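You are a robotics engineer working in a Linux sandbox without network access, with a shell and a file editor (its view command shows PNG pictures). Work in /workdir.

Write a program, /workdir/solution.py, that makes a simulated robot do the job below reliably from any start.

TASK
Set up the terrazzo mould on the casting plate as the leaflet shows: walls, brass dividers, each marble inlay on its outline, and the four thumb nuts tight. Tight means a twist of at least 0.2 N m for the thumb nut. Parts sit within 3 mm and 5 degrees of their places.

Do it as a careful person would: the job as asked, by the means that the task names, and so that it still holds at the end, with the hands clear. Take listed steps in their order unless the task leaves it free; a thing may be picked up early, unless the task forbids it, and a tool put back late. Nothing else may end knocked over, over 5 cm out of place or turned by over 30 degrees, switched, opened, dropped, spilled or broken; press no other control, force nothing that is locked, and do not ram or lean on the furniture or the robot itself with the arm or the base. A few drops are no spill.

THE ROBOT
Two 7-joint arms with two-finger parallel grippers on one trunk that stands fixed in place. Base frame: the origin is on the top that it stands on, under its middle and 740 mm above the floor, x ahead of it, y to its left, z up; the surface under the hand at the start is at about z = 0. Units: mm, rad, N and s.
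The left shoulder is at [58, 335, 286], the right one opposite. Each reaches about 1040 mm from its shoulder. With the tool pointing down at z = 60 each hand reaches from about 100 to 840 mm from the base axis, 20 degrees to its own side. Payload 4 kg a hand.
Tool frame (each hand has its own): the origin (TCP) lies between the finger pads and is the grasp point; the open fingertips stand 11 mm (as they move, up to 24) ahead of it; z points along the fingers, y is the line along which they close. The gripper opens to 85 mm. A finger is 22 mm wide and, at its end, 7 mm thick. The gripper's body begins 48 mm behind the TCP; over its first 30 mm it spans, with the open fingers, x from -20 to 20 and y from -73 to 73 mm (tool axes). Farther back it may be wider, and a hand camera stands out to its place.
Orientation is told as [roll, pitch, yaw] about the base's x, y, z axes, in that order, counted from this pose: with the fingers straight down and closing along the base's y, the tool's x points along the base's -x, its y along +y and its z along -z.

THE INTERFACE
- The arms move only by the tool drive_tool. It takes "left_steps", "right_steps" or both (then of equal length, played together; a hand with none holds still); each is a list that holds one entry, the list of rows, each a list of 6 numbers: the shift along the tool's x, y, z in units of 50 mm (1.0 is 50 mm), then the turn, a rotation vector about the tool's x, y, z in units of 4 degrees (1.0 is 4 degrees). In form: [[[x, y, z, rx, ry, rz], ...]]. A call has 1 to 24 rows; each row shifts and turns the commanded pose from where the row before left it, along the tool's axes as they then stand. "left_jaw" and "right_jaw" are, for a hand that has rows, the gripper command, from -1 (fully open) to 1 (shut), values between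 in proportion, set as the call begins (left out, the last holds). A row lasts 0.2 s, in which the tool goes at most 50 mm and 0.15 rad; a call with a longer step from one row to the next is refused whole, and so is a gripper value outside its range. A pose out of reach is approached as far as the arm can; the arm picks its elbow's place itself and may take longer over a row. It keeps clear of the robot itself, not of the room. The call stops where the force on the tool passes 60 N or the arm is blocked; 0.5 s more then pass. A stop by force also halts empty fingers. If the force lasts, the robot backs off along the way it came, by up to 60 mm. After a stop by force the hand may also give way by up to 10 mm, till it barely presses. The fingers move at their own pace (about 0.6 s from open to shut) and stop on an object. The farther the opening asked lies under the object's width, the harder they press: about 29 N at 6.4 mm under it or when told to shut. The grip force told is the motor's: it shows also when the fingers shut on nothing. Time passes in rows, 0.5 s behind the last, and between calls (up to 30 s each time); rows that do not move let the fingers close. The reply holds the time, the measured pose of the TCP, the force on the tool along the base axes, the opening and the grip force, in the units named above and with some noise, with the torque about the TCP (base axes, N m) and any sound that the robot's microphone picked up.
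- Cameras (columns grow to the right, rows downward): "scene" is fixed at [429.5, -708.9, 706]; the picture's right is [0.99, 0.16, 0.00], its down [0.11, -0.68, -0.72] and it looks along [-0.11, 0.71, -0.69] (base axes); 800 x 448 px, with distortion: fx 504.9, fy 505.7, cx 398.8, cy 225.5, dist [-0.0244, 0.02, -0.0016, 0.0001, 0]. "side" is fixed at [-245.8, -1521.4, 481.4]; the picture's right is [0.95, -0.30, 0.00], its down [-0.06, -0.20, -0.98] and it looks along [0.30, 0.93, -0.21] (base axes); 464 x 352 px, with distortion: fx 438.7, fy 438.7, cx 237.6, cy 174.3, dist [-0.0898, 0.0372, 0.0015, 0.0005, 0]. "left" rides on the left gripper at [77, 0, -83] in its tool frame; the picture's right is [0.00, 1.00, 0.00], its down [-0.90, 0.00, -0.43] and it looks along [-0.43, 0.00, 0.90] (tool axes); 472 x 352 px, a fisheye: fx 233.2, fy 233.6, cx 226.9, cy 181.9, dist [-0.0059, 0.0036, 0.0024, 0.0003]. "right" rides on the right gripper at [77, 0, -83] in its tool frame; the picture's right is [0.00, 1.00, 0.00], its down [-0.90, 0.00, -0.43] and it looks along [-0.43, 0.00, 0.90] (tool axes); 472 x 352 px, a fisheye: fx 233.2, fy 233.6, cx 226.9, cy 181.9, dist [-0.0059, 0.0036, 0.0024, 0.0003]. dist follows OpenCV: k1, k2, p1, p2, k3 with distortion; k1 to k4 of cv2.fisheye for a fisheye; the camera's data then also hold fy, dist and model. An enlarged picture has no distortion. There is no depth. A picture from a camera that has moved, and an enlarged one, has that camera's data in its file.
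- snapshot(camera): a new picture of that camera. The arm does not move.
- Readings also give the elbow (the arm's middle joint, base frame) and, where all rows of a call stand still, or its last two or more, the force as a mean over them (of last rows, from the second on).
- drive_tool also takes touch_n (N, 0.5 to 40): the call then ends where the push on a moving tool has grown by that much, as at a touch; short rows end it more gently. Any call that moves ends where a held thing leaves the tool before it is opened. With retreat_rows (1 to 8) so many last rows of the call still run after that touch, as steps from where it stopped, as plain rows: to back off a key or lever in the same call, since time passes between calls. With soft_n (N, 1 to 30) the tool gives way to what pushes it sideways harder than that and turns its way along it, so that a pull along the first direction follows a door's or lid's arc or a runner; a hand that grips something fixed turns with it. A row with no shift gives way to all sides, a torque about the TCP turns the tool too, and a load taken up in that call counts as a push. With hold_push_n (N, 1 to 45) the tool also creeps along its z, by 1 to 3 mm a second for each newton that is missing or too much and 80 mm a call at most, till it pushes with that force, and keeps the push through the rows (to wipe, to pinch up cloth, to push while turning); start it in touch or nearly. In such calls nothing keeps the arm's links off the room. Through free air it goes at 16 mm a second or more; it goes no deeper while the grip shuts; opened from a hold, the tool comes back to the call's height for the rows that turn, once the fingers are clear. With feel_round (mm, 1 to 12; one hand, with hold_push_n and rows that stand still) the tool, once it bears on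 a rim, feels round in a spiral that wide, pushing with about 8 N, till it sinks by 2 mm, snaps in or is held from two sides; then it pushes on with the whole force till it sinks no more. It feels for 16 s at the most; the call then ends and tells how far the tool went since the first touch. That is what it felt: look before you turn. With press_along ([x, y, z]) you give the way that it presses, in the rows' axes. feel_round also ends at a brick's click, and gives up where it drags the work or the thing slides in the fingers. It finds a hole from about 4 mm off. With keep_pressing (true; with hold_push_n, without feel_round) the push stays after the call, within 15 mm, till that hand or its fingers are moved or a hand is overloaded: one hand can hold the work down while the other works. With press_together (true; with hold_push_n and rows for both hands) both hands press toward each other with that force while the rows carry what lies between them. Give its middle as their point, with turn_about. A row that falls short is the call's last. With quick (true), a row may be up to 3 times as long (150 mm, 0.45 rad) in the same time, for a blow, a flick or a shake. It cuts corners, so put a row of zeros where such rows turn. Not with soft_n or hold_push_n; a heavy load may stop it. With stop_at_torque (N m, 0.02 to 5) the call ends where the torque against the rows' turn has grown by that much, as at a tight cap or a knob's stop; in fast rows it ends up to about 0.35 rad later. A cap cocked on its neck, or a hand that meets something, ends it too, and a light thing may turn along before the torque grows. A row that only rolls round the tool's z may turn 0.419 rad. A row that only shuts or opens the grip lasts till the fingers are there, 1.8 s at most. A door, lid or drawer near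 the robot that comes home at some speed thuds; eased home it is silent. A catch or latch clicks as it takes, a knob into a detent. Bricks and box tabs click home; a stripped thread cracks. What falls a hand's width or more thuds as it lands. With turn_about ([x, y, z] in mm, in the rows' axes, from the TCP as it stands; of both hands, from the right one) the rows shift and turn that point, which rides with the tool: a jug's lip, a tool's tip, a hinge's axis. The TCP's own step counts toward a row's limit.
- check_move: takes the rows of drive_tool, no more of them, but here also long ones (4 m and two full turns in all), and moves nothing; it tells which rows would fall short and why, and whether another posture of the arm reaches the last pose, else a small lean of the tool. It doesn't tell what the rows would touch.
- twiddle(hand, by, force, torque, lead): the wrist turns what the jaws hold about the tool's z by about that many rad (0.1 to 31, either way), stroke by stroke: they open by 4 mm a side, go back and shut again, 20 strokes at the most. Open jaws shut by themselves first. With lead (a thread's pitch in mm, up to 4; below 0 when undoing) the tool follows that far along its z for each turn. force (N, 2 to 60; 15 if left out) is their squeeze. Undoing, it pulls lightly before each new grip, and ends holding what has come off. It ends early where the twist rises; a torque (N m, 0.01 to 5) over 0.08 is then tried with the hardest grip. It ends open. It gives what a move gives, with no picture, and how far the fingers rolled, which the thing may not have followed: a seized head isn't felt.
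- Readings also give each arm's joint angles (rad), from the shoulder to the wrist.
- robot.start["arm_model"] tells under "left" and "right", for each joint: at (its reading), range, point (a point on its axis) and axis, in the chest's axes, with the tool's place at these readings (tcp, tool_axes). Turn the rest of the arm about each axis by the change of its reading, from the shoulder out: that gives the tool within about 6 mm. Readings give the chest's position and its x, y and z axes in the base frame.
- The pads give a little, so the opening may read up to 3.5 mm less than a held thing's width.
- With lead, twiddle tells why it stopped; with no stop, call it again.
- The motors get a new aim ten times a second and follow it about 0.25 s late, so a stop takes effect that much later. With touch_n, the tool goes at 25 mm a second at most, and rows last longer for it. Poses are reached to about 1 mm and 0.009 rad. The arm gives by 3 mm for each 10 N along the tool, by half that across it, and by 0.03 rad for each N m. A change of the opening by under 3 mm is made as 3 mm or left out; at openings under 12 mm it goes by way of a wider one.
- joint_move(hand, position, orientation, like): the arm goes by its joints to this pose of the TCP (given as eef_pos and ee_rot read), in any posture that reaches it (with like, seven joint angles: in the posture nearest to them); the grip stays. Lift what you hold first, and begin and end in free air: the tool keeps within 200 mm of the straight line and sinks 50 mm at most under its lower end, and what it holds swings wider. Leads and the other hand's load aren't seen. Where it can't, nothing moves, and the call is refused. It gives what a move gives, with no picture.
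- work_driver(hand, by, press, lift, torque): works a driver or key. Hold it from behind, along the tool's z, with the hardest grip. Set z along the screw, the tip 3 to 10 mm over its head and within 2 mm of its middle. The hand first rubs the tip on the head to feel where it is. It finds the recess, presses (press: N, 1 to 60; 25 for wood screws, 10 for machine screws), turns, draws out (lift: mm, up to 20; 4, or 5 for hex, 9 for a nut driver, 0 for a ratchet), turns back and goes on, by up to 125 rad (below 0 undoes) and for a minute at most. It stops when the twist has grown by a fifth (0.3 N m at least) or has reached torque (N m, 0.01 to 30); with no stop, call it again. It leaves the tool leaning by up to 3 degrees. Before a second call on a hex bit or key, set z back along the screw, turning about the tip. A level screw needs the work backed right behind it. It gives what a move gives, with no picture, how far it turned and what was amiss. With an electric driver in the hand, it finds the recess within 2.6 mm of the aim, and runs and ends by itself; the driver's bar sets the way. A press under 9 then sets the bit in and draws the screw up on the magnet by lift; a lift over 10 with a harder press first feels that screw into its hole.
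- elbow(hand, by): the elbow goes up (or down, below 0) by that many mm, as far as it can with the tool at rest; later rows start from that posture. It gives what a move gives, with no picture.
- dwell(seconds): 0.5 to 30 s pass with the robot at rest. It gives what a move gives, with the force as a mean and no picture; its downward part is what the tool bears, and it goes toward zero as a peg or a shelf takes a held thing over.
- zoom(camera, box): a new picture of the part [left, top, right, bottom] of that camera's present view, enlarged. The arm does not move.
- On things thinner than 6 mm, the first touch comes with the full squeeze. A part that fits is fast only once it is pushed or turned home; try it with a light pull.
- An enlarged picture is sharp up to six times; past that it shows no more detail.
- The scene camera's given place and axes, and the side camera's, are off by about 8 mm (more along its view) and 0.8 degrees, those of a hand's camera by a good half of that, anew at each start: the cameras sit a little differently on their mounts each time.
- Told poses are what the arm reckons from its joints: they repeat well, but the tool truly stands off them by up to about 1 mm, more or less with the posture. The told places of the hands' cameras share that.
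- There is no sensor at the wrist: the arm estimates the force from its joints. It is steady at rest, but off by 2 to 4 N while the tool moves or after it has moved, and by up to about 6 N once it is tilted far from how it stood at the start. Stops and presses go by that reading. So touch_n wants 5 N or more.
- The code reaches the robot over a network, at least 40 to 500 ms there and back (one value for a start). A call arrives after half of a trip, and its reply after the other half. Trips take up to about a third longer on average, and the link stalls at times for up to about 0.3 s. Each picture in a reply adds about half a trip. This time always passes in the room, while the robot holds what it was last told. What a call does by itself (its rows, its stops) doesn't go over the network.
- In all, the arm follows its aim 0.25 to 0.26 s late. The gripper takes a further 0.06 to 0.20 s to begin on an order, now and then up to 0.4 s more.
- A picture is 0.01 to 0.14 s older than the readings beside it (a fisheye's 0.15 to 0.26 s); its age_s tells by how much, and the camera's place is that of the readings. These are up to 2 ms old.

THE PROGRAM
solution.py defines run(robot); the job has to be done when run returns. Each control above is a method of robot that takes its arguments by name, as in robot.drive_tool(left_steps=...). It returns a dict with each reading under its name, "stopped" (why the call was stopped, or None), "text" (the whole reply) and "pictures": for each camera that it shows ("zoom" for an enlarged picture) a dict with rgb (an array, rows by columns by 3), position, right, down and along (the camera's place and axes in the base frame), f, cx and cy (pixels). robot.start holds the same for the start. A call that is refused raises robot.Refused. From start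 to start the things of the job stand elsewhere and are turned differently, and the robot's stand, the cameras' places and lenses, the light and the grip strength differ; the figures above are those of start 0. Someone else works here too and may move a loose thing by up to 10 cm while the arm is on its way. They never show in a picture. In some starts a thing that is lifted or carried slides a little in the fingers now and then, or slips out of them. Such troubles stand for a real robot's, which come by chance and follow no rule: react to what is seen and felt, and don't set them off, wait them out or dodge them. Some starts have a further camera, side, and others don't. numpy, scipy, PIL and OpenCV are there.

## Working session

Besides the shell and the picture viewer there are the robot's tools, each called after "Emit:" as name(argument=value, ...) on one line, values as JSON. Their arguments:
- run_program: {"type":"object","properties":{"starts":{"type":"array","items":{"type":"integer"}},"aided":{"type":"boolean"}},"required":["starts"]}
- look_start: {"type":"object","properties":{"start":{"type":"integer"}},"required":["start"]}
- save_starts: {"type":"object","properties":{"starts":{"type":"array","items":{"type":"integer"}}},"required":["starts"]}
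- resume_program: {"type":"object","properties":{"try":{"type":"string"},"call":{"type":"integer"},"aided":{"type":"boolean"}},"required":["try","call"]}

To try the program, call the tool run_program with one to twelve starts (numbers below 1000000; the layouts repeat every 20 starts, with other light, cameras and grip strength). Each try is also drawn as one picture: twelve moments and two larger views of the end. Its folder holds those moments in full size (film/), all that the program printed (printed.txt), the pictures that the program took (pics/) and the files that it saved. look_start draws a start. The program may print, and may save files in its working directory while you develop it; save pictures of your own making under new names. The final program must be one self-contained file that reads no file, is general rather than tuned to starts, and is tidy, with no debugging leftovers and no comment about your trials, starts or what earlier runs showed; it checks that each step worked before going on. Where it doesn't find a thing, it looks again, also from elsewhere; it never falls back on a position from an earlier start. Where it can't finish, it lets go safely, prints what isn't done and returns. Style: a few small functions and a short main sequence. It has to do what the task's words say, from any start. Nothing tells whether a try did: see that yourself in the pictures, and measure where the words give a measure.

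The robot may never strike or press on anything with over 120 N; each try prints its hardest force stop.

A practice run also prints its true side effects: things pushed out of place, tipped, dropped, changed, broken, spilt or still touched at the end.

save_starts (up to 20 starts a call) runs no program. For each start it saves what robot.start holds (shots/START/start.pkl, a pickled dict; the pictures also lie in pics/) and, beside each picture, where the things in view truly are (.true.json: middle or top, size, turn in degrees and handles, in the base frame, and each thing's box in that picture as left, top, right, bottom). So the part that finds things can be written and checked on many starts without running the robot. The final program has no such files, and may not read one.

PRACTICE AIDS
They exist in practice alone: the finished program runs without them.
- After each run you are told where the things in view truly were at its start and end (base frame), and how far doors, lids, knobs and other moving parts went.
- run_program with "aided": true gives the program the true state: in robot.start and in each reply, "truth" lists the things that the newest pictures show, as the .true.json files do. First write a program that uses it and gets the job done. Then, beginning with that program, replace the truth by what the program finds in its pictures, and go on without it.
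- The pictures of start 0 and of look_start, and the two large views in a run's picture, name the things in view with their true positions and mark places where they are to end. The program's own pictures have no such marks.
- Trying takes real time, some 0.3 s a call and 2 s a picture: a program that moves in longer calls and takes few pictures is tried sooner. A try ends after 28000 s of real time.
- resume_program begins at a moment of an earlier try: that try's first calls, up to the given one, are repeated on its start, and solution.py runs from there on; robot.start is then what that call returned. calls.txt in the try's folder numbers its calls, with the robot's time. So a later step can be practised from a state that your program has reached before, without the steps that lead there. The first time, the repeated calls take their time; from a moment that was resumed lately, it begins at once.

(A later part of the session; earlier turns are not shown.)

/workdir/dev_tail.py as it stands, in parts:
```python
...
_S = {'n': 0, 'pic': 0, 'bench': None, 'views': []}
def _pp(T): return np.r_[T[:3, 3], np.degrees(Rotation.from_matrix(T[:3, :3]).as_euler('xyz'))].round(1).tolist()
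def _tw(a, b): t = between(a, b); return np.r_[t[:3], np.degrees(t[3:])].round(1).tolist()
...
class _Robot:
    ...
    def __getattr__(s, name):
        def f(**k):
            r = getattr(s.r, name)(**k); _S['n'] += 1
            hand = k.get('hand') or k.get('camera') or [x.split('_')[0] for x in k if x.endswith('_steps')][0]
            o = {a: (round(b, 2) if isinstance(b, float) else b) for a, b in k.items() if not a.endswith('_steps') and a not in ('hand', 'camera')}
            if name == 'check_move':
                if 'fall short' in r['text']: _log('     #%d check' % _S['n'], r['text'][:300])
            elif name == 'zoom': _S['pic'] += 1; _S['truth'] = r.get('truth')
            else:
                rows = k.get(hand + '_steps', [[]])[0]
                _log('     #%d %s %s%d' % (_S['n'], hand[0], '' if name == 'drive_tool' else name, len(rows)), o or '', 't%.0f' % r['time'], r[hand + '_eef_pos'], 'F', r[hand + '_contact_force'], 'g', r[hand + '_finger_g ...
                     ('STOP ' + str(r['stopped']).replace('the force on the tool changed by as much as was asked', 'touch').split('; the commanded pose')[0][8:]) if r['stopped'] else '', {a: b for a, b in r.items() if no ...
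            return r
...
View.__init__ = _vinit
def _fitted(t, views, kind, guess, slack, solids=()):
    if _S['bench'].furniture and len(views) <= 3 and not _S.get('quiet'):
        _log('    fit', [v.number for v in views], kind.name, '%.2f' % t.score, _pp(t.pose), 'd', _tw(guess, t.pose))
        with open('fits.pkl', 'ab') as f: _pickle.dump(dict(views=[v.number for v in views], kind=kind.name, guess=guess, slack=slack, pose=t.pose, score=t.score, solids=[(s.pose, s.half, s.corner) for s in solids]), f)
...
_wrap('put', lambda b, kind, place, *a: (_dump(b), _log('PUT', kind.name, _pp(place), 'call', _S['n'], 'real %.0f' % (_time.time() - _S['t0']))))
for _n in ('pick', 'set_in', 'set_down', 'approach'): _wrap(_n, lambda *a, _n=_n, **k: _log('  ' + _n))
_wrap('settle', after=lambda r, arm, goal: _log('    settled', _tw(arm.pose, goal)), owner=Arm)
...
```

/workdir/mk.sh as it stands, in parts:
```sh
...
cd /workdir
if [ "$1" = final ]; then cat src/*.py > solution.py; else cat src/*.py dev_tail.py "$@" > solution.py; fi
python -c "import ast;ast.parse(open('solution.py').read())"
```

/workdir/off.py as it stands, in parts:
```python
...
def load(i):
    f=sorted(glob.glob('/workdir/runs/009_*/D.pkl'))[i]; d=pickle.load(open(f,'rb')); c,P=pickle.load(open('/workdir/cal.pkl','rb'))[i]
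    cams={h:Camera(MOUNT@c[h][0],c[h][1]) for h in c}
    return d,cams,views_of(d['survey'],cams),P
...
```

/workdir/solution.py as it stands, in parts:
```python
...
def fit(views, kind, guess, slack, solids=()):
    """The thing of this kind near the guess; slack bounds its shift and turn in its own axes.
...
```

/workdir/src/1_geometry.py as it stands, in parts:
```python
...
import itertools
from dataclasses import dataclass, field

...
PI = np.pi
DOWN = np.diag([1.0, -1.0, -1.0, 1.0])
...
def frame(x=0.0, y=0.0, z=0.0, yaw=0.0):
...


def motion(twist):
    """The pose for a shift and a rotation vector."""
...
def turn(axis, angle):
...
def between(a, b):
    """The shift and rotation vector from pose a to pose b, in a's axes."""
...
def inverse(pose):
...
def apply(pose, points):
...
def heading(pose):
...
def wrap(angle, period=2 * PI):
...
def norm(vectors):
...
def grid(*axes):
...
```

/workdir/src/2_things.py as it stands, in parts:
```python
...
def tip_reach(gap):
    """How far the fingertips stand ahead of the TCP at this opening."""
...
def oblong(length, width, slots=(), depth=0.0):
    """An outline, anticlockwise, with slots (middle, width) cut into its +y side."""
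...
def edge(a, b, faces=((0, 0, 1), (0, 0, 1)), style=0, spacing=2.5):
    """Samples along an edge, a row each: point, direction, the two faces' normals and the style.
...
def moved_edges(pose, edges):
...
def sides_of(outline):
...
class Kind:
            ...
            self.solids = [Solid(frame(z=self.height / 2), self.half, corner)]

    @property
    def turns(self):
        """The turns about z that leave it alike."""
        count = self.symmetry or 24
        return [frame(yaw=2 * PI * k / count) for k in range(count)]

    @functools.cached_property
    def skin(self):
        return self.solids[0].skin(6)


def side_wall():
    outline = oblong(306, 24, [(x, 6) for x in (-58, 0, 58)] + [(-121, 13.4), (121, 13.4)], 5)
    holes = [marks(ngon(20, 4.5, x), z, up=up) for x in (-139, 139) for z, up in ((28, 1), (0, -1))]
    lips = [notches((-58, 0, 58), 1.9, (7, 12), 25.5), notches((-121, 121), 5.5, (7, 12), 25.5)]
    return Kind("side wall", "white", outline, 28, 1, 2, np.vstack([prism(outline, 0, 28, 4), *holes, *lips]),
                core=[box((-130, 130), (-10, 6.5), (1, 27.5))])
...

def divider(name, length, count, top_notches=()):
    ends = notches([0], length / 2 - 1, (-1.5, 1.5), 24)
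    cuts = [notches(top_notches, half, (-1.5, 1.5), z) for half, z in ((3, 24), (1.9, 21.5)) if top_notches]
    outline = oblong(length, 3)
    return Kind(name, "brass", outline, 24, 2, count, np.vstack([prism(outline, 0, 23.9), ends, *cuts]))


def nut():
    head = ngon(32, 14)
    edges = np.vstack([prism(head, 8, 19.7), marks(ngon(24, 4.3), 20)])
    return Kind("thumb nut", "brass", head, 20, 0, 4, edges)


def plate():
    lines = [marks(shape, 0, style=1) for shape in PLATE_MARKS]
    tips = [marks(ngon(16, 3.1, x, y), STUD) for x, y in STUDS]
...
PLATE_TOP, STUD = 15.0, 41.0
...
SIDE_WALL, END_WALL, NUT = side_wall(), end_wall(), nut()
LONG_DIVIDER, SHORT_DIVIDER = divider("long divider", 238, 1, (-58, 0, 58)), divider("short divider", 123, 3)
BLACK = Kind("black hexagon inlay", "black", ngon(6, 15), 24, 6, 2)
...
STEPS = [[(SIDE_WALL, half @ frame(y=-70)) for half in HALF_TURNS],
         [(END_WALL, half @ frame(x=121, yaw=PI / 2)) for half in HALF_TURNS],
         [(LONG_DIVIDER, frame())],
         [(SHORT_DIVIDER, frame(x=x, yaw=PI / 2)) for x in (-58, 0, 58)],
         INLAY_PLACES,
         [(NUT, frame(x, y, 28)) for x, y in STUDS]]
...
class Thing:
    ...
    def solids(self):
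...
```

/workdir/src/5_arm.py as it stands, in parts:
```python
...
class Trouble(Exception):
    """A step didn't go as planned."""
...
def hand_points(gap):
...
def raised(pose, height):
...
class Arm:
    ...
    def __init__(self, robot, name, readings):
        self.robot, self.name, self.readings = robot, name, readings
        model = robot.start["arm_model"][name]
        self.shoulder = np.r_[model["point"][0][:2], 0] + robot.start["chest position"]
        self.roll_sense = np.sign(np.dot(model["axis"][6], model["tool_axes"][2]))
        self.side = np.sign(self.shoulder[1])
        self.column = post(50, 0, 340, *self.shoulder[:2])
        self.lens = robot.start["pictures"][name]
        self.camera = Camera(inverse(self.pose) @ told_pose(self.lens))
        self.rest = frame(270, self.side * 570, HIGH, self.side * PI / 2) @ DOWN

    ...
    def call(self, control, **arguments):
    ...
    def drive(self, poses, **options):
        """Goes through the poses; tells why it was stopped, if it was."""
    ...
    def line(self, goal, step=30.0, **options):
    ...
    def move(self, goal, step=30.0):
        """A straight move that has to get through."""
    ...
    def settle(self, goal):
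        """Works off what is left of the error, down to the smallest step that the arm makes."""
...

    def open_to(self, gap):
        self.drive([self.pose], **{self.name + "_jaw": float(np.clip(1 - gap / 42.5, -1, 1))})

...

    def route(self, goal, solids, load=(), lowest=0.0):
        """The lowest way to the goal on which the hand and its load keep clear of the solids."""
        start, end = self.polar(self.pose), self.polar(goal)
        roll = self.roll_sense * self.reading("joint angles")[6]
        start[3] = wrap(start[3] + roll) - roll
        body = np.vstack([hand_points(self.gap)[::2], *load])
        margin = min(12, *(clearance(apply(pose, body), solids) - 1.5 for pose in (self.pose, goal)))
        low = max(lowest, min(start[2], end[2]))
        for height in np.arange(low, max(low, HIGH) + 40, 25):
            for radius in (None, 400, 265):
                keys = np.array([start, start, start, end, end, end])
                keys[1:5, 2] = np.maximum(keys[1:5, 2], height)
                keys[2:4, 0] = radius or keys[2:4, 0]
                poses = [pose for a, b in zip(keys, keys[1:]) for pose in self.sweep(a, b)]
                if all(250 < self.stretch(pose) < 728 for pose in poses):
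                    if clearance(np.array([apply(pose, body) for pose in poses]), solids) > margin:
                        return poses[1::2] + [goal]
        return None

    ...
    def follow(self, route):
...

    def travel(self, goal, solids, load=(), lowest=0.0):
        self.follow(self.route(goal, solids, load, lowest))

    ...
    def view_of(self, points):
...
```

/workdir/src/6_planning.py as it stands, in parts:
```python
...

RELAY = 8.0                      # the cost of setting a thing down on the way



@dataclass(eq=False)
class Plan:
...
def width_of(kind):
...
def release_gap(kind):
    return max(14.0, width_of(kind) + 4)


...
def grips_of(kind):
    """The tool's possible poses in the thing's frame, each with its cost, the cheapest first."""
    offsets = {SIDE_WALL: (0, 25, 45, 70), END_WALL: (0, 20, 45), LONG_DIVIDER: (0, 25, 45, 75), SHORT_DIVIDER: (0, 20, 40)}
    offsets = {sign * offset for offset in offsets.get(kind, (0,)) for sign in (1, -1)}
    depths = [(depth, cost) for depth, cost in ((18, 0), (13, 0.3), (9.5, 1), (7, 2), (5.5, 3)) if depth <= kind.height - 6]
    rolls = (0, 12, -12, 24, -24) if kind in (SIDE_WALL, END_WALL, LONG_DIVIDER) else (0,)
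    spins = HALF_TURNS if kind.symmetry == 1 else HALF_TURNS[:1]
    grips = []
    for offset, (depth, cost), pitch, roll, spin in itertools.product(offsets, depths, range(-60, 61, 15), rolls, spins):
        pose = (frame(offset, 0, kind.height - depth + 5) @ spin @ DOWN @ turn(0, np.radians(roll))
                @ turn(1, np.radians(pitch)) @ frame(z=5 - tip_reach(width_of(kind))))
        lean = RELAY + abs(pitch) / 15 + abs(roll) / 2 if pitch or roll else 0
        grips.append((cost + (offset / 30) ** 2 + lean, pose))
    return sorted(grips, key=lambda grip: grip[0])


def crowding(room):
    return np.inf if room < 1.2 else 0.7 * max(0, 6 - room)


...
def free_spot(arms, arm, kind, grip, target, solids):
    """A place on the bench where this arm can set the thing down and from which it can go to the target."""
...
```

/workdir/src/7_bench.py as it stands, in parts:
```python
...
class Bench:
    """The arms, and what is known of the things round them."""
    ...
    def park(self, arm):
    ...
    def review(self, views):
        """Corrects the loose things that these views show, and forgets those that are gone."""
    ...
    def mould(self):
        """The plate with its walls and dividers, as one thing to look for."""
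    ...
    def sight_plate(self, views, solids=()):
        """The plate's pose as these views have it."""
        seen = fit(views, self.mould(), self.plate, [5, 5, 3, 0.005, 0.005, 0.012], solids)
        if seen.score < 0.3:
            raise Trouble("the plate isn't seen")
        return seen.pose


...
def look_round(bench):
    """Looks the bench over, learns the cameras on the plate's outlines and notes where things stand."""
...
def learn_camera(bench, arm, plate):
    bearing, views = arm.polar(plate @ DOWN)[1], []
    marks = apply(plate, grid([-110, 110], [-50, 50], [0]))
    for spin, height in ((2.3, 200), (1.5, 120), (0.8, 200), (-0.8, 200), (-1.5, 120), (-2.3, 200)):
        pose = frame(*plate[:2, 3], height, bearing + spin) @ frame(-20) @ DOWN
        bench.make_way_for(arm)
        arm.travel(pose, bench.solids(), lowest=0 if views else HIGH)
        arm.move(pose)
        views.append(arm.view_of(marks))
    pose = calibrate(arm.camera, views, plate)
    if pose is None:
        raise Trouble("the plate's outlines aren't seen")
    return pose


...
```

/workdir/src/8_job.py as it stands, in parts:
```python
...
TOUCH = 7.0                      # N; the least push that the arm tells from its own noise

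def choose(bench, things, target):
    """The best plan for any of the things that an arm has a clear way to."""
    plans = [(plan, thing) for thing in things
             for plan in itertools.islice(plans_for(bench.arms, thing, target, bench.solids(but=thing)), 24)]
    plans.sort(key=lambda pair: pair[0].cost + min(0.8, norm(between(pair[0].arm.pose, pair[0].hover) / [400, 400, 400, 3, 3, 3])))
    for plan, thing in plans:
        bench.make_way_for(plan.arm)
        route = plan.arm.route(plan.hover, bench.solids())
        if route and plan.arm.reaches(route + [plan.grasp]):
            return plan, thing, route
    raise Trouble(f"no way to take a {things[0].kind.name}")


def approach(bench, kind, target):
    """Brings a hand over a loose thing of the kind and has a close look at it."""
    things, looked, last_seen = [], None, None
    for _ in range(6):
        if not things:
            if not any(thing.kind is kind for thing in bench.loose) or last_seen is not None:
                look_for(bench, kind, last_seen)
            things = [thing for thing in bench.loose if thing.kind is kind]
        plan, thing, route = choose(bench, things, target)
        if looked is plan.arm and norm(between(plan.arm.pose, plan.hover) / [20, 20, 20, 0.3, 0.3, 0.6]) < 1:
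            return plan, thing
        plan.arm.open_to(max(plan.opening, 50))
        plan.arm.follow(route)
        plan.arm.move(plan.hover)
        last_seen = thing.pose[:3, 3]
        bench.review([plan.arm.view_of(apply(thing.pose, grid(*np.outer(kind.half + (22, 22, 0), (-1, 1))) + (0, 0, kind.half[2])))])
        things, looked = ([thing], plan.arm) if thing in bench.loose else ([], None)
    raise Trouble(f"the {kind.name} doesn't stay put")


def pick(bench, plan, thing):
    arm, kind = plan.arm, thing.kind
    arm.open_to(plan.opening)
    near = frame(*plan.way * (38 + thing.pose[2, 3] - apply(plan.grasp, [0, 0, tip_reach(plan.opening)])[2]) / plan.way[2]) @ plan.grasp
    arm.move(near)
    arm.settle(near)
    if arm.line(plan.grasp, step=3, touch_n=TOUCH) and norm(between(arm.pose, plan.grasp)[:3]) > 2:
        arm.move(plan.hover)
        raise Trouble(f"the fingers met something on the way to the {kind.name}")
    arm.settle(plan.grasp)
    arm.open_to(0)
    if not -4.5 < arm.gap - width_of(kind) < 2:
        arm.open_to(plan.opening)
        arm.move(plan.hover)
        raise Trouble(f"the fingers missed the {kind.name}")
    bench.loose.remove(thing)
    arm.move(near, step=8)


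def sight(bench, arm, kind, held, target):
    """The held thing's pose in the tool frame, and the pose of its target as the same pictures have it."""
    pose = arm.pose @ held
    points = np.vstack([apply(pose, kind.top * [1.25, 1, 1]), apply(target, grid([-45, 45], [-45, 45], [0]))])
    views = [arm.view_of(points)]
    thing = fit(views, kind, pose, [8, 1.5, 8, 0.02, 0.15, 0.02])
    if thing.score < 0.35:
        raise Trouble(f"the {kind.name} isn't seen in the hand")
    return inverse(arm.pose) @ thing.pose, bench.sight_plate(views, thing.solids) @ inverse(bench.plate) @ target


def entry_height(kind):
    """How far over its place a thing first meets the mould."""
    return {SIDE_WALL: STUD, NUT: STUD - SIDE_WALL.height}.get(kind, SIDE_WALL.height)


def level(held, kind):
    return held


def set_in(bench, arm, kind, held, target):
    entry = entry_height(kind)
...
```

View /workdir/v/a.png

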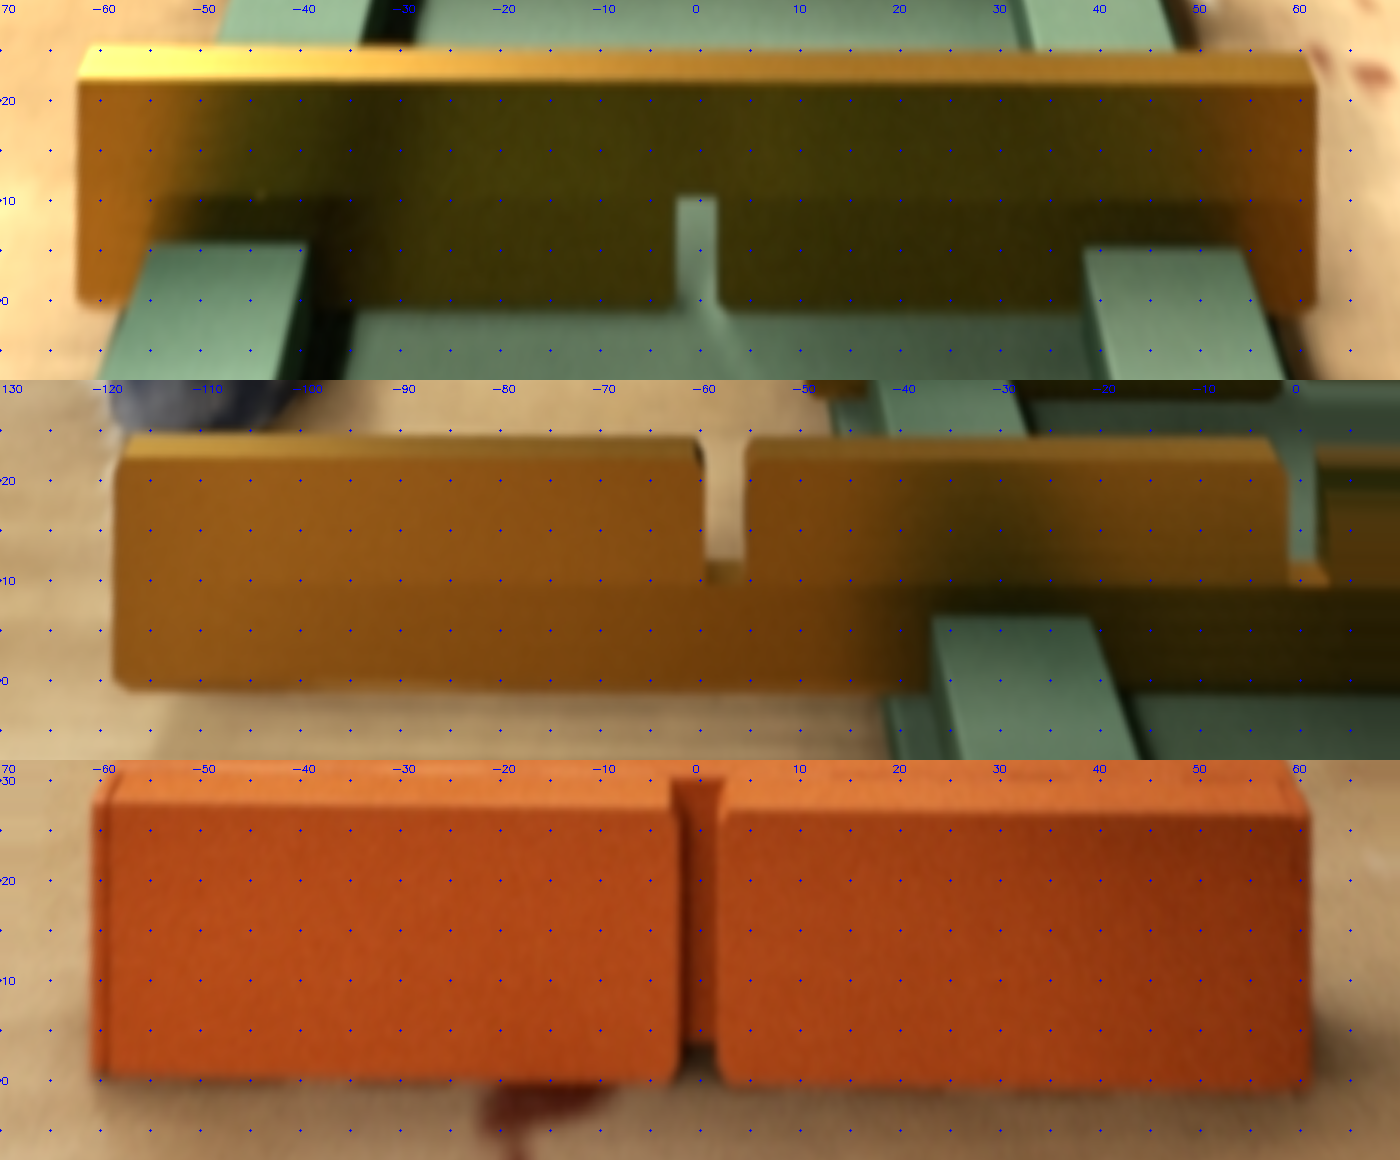

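```bash
cd /workdir && python - <<'E'
s=open('src/2_things.py').read()
old=s[s.index('def divider(name'):s.index('def nut():')]
new='''def divider(name, length, count, top_notches=()):
    """A strip with bevelled lower corners; the parts between top notches are bevelled above too."""
    x = length / 2
    top = [(x, 22), (x - 1.2, 24)] if top_notches else [(x, 24)]
    top += [(middle + dx, z) for middle in top_notches for dx, z in ((3.1, 24), (1.9, 22), (-1.9, 22), (-3.1, 24)) if middle + dx > 0]
    half = np.array([(x - 1.2, 0), (x, 2), *top])
    sides = list(sides_of(np.vstack([half, half[::-1] * [-1, 1]])))
    rows = []
    for (a, b, out), (_, _, before) in zip(sides, sides[-1:] + sides):
        rows += [edge([*a, z], [*b, z], [out, (0, 0, z / 1.5)]) for z in (-1.5, 1.5) if norm(b - a) > 5]
        rows += [edge([*a, -1.5], [*a, 1.5], [out, before], 0, 0.7)]
    return Kind(name, "brass", oblong(length, 3), 24, 2, count, moved_edges(turn(0, PI / 2), np.vstack(rows)))


'''
s=s.replace(old,new).replace('divider("long divider", 238, 1, (-58, 0, 58))','divider("long divider", 238, 1, (58, 0))')
open('src/2_things.py','w').write(s)
E
python t11.py
```

```text
011_0 81 side wall 0.59 [-0.6 -0.3 -1.8 -0.4 -0.1] 0.59 [-0.6 -0.3 -1.8 -0.4 -0.1]
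011_0 103 side wall 0.58 [-1.  -0.3 -0.8 -0.3 -0.1] 0.58 [-0.8 -0.3 -1.  -0.4 -0.1]
011_0 128 end wall 0.66 [-0.9 -0.4 -1.9  0.2 -0.4] 0.63 [-5.4 -0.5  0.4 -0.3 -0.4]
011_0 178 end wall 0.73 [ 1.4 -0.9  0.4 -1.5  0.3] 0.75 [ 1.6 -0.9  0.8 -1.9  0.3]
011_0 204 long divi 0.61 [-0.4 -0.7 -1.7  0.2  0.2] 0.64 [-1.  -0.8  2.4 -5.4  0.1]
011_0 225 short div 0.91 [-0.8 -0.9 -1.  -0.4  0.2] 0.91 [-0.8 -0.9 -0.9 -0.4  0.2]
011_0 246 short div 0.88 [-0.6 -0.9  0.5  0.1  0.2] 0.88 [-0.6 -0.9  0.5  0.1  0.2]
011_0 266 short div 0.88 [-1.5 -0.9 -0.8  0.   0.2] 0.86 [-0.4 -1.   3.2  0.8  0.2]
011_2 79 side wall 0.61 [-0.8 -0.2 -2.   0.5 -0. ] 0.57 [-0.3 -0.2 -2.4 -0.5 -0.1]
011_2 108 side wall 0.66 [-0.6 -0.2 -0.5 -0.5  0.2] 0.60 [-1.9 -0.2 -0.5  1.5  0.2]
011_2 131 end wall 0.68 [-1.7 -0.4 -1.8 -0.2  0.2] 0.63 [-1.5 -0.4 -1.6 -0.3  0.2]
011_2 153 end wall 0.70 [-1.4 -0.2 -2.6 -0.2 -0.4] 0.67 [ 3.2 -0.2 -0.2  0.4 -0.4]
011_2 174 long divi 0.58 [ 1.1 -0.3 -1.7  0.4  0.2] 0.54 [ 0.8 -0.3 -2.1  0.7  0.2]
011_2 199 short div 0.87 [ 2.5 -0.5 -1.5  0.1  0.2] 0.65 [ 4.4 -0.5 -2.2 10.8  0.1]
011_2 219 short div 0.86 [ 2.2 -0.5 -1.5  0.1  0.2] 0.83 [ 3.5 -0.4  4.5  1.   0.2]
011_2 243 short div 0.86 [ 2.3 -0.5 -1.2  0.1  0.2] 0.84 [ 3.5 -0.4  4.5  1.   0.2]
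```

View /workdir/v/a.png

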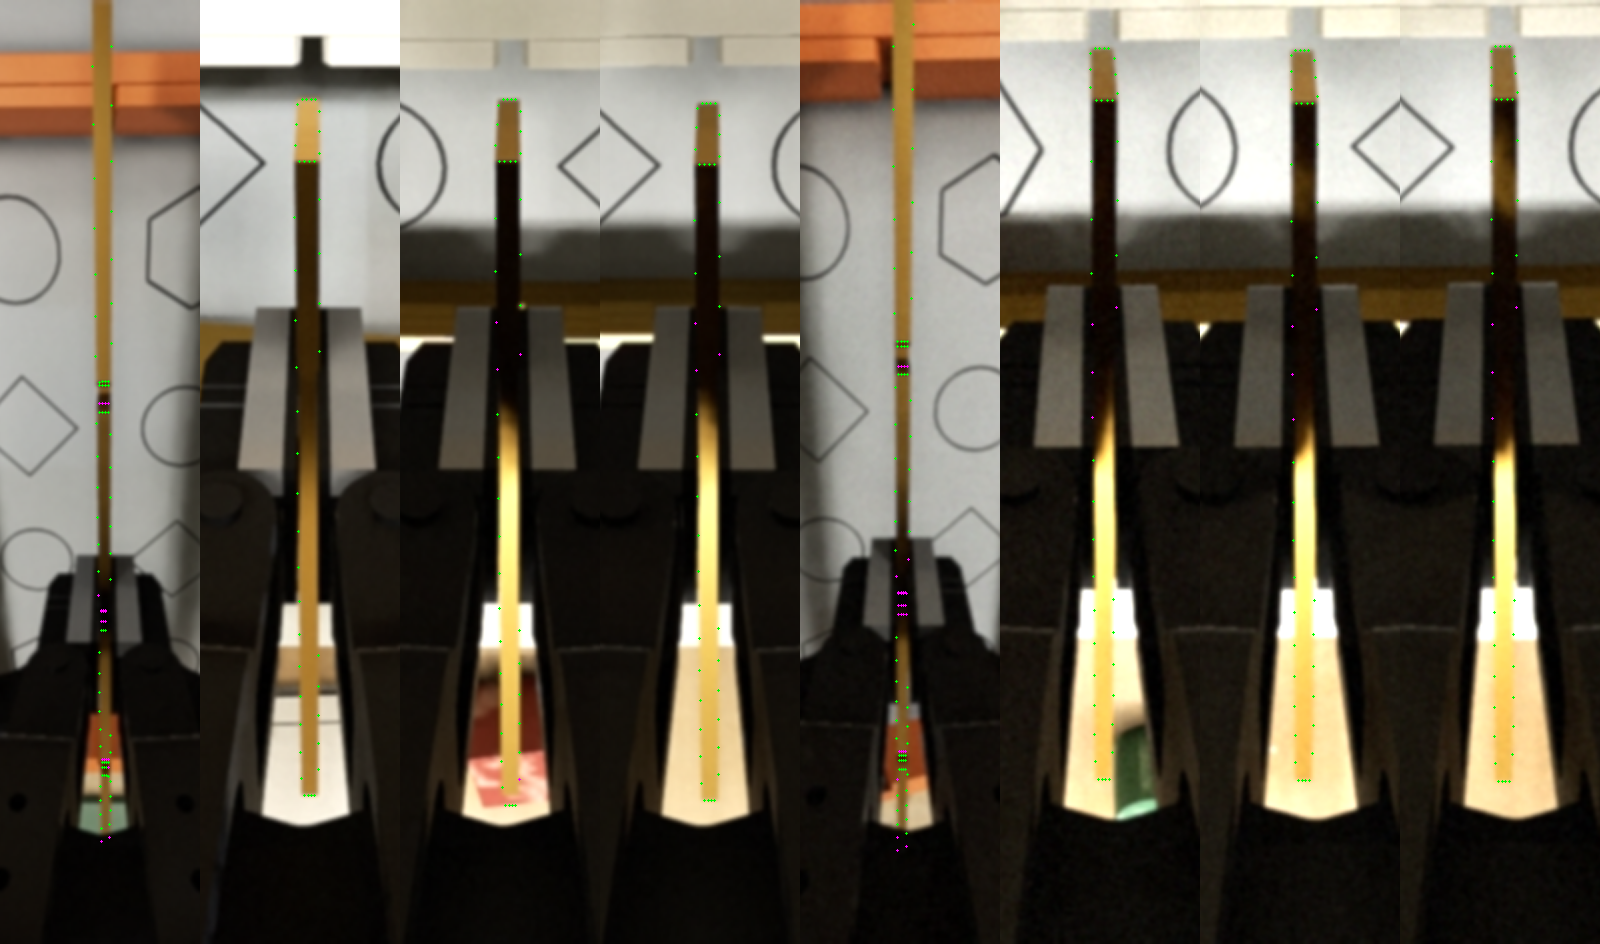

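```bash
cd /workdir && python - <<'E'
s=open('src/2_things.py').read()
s=s.replace('''    @functools.cached_property
    def skin(self):
        return self.solids[0].skin(6)
''','''    @functools.cached_property
    def skin(self):
        return self.solids[0].skin(6)

    @functools.cached_property
    def gripped(self):
        """The kind with more weight on its cross edges, which alone tell how it lies along the fingers."""
        across = (np.abs(self.edges[:, 4]) > 0.9) | (self.symmetry not in (1, 2))
        return replace(self, edges=np.vstack([self.edges[~across][::3], *[self.edges[across]] * 3]))
''')
open('src/2_things.py','w').write(s)
s=open('src/1_geometry.py').read()
s=s.replace("import dataclass, field","import dataclass, field, replace")
open('src/1_geometry.py','w').write(s)

s=open('src/5_arm.py').read()
s=s.replace("self.robot, self.name, self.readings = robot, name, readings\n","self.robot, self.name, self.readings = robot, name, readings\n        self.load = None         # the thing that it holds, with its pose in the tool frame\n")
s=s.replace("def route(self, goal, solids, load=(), lowest=0.0):","def route(self, goal, solids, lowest=0.0):")
s=s.replace("body = np.vstack([hand_points(self.gap)[::2], *load])","body = np.vstack([hand_points(self.gap)[::2]] + ([apply(self.load.pose, self.load.kind.skin)] if self.load else []))")
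s=s.replace('''    def travel(self, goal, solids, load=(), lowest=0.0):
        self.follow(self.route(goal, solids, load, lowest))''','''    def travel(self, goal, solids, lowest=0.0):
        self.follow(self.route(goal, solids, lowest))''')
s=s.replace('''    def open_to(self, gap):''','''    def holding(self, pose):
        """The tool's pose that brings the load to this pose."""
        return pose @ inverse(self.load.pose)

    def open_to(self, gap):''')
open('src/5_arm.py','w').write(s)

s=open('src/6_planning.py').read()
s=s.replace("return max(14.0, width_of(kind) + 4)","return max(13.0, width_of(kind) + 3.6)").replace("room < 1.2","room < 1.0")
s=s.replace("RELAY = 8.0                      # the cost of setting a thing down on the way\n\n\n\n","RELAY = 8.0                      # the cost of setting a thing down on the way\n\n\n")
s=s.replace("grips.append((cost + (offset / 30) ** 2 + lean, pose))","grips.append((cost + (offset / 30) ** 2 + (offset < 0) + lean, pose))")
open('src/6_planning.py','w').write(s)

s=open('src/7_bench.py').read()
s=s.replace("[5, 5, 3, 0.005, 0.005, 0.012]","[3, 3, 1.5, 0, 0, 0.012]")
s=s.replace('''    for spin, height in ((2.3, 200), (1.5, 120), (0.8, 200), (-0.8, 200), (-1.5, 120), (-2.3, 200)):
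        pose = frame(*plate[:2, 3], height, bearing + spin) @ frame(-20) @ DOWN
''','''    for spin, height, ahead in ((2.3, 200, -60), (1.5, 120, -20), (0.8, 200, 20), (-0.8, 200, 20), (-1.5, 120, -20), (-2.3, 200, -60)):
        pose = frame(*plate[:2, 3], height, bearing + spin) @ frame(ahead) @ DOWN
''')
open('src/7_bench.py','w').write(s)

s=open('src/8_job.py').read()
head=s[:s.index("def pick(bench")]
head=head.replace('''bench.review([plan.arm.view_of(apply(thing.pose, grid(*np.outer(kind.half + (22, 22, 0), (-1, 1))) + (0, 0, kind.half[2])))])''','''bench.review([plan.arm.view_of(surroundings(thing, 22))])''')
head=head.replace('''def choose(bench''','''def surroundings(thing, margin):
    half = thing.kind.half
    return apply(thing.pose, grid(*np.outer(half + (margin, margin, 0), (-1, 1))) + (0, 0, half[2]))


def choose(bench''')
new='''def pick(bench, plan, thing):
    arm, kind = plan.arm, thing.kind
    arm.open_to(plan.opening)
    near = frame(*plan.way * (38 + thing.pose[2, 3] - apply(plan.grasp, [0, 0, tip_reach(plan.opening)])[2]) / plan.way[2]) @ plan.grasp
    arm.move(near)
    arm.settle(near)
    if arm.line(plan.grasp, step=3, touch_n=TOUCH) and norm(between(arm.pose, plan.grasp)[:3]) > 2:
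        arm.move(plan.hover)
        raise Trouble(f"the fingers met something on the way to the {kind.name}")
    arm.settle(plan.grasp)
    arm.open_to(0)
    if not -4.5 < arm.gap - width_of(kind) < 2:
        arm.open_to(plan.opening)
        arm.move(plan.hover)
        raise Trouble(f"the fingers missed the {kind.name}")
    bench.loose.remove(thing)
    arm.load = Thing(kind, inverse(plan.grip) @ motion(between(arm.pose @ inverse(plan.grip), plan.thing.pose) * [1, 0, 1, 0, 1, 0]))
    arm.move(near, step=8)


def sight(bench, arm, target):
    """Notes how the load lies in the hand; gives the pose of its target as the same picture has it."""
    kind, pose = arm.load.kind, arm.pose @ arm.load.pose
    views = [arm.view_of(np.vstack([apply(pose, kind.top * [1.25, 1, 1]), apply(target, grid([-45, 45], [-45, 45], [0]))]))]
    thing = fit(views, kind.gripped, pose, [2.5, 1.5, 1.5, 0, 0.01, 0.015], bench.solids())
    if thing.score < 0.35:
        raise Trouble(f"the {kind.name} isn't seen in the hand")
    arm.load.pose = inverse(arm.pose) @ thing.pose
    return bench.sight_plate(views, thing.solids) @ inverse(bench.plate) @ target


def entry_height(kind):
    """How far over its place a thing first meets the mould."""
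    return {SIDE_WALL: STUD, NUT: STUD - SIDE_WALL.height}.get(kind, SIDE_WALL.height)


def aim(bench, arm, target, height):
    """Brings the load to that height over the target, by sight; gives the target as seen."""
    arm.move(arm.holding(raised(target, height + 17)))
    arm.move(arm.holding(raised(sight(bench, arm, target), height)))
    seen = sight(bench, arm, target)
    arm.settle(arm.holding(raised(seen, height)))
    return seen


def height_over(arm, target):
    return (inverse(target) @ arm.pose @ arm.load.pose)[2, 3]


def set_in(bench, arm, target):
    kind, entry = arm.load.kind, entry_height(arm.load.kind)
    for nudge in ((0, 0), (1.5, 0), (-1.5, 0), (0, 1.2), (0, -1.2)):
        seen = aim(bench, arm, target, entry + 4) @ frame(*nudge)
        arm.settle(arm.holding(raised(seen, entry + 4)))
        if not arm.line(arm.holding(raised(seen, entry - 8)), step=2, touch_n=TOUCH):
            sight(bench, arm, target)
            arm.line(arm.holding(raised(seen, -5)), step=2, touch_n=TOUCH)
            sight(bench, arm, target)
            if height_over(arm, seen) < 2.5:
                return seen
        arm.move(raised(arm.pose, entry + 8 - height_over(arm, seen)), step=4)
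    raise Trouble(f"the {kind.name} doesn't go in")


def let_go(arm, gap):
    arm.load = None
    arm.open_to(gap)
    start = arm.pose
    arm.drive([raised(start, height) for height in (3, 6, 10, 15, 20, 30, 45, 55, 55)])


def set_down(bench, arm, spot):
    kind, end = arm.load.kind, arm.holding(spot)
    arm.travel(raised(end, 40), bench.solids())
    arm.move(raised(end, 12))
    arm.line(raised(end, -8), step=2, touch_n=TOUCH)
    bench.loose.append(Thing(kind, spot))
    let_go(arm, release_gap(kind) + 10)


def inspect(bench, arm, kind, target):
    views = [arm.view_of(surroundings(Thing(kind, target), 35))]
    seen = bench.sight_plate(views, Thing(kind, target).solids) @ inverse(bench.plate) @ target
    return fit(views, kind.gripped, seen, [4, 4, 1.5, 0, 0.01, 0.02 + 1 / kind.half[0]], bench.solids())


def screw_on(bench, arm, target):
    entry = entry_height(NUT)
    seen = aim(bench, arm, target, entry + 4)
    arm.line(arm.holding(raised(seen, entry - 8)), step=1.5, touch_n=TOUCH)
    sight(bench, arm, target)
    for _ in range(5):
        reply = arm.call("twiddle", hand=arm.name, by=31, force=15, torque=0.35, lead=1.25)
        if reply["stopped"]:
            break


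def put(bench, kind, place):
    target = bench.plate @ place
    for _ in range(4):
        plan, thing = approach(bench, kind, target)
        pick(bench, plan, thing)
        arm = plan.arm
        if plan.target is None:
            set_down(bench, arm, free_spot(bench.arms, arm, kind, plan.grip, target, bench.solids()))
            continue
        arm.travel(arm.holding(raised(plan.target, entry_height(kind) + 21)), bench.solids())
        if kind is NUT:
            screw_on(bench, arm, plan.target)
        else:
            set_in(bench, arm, plan.target)
        let_go(arm, release_gap(kind))
        inspect(bench, arm, kind, plan.target)
        bench.placed.append(Thing(kind, plan.target))
        return


def run(robot):
    bench = Bench(robot)
    look_round(bench)
    for step in STEPS:
        for kind, place in step:
            put(bench, kind, place)
    for arm in bench.arms:
        bench.park(arm)
'''
open('src/8_job.py','w').write(head+new)

s=open('dev_tail.py').read()
s=s.replace('''r[hand + '_finger_gap'],
''','''r[hand + '_finger_gap'], ('T', r[hand + '_torque'], r['text'].split('time')[0][:300]) if name == 'twiddle' else '',
''')
s=s.replace('''{a: b for a, b in r.items() if not a.startswith(('left_', 'right_', 'chest')) and 'joints allow' not in a and a not in ('text', 'stopped', 'time', 'pictures', 'truth')} or '')''','''{a: b for a, b in r.items() if not a.startswith(('left_', 'right_', 'chest')) and 'joints allow' not in a and a not in ('text', 'stopped', 'time', 'pictures', 'truth')} or '')''')
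s=s.replace('''_pp(t.pose), 'd', _tw(guess, t.pose))''','''_pp(t.pose), 'd', _tw(guess, t.pose), _true(t))''')
s=s.replace('''def _fitted(''','''def _true(t):
    tr = _S.get('truth') or []
    tr = tr.get('things', []) if isinstance(tr, dict) else tr
    c = apply(t.pose, [0, 0, t.kind.half[2]]); near = [x for x in tr if 'centre' in x and x['name'].split()[0] in t.kind.name]
    if not near: return ''
    x = min(near, key=lambda x: norm(c - x['centre'])); d = (x['centre'] - c) @ t.pose[:3, :3]
    return 'TRUE %s yaw %.0f tilt %s' % (d.round(1).tolist(), wrap(x.get('yaw', 0) - np.degrees(heading(t.pose)), 360 / (t.kind.symmetry or 360)), x.get('tilt'))
def _fitted(''')
s=s.replace("for _n in ('pick', 'set_in', 'set_down', 'approach')","for _n in ('pick', 'set_in', 'set_down', 'approach', 'screw_on', 'inspect', 'aim')")
open('dev_tail.py','w').write(s)
E
./mk.sh && grep -n "joints allow" dev_tail.py | cut -c1-60
```

```text
23:                     ('STOP ' + str(r['stopped']).replace
```

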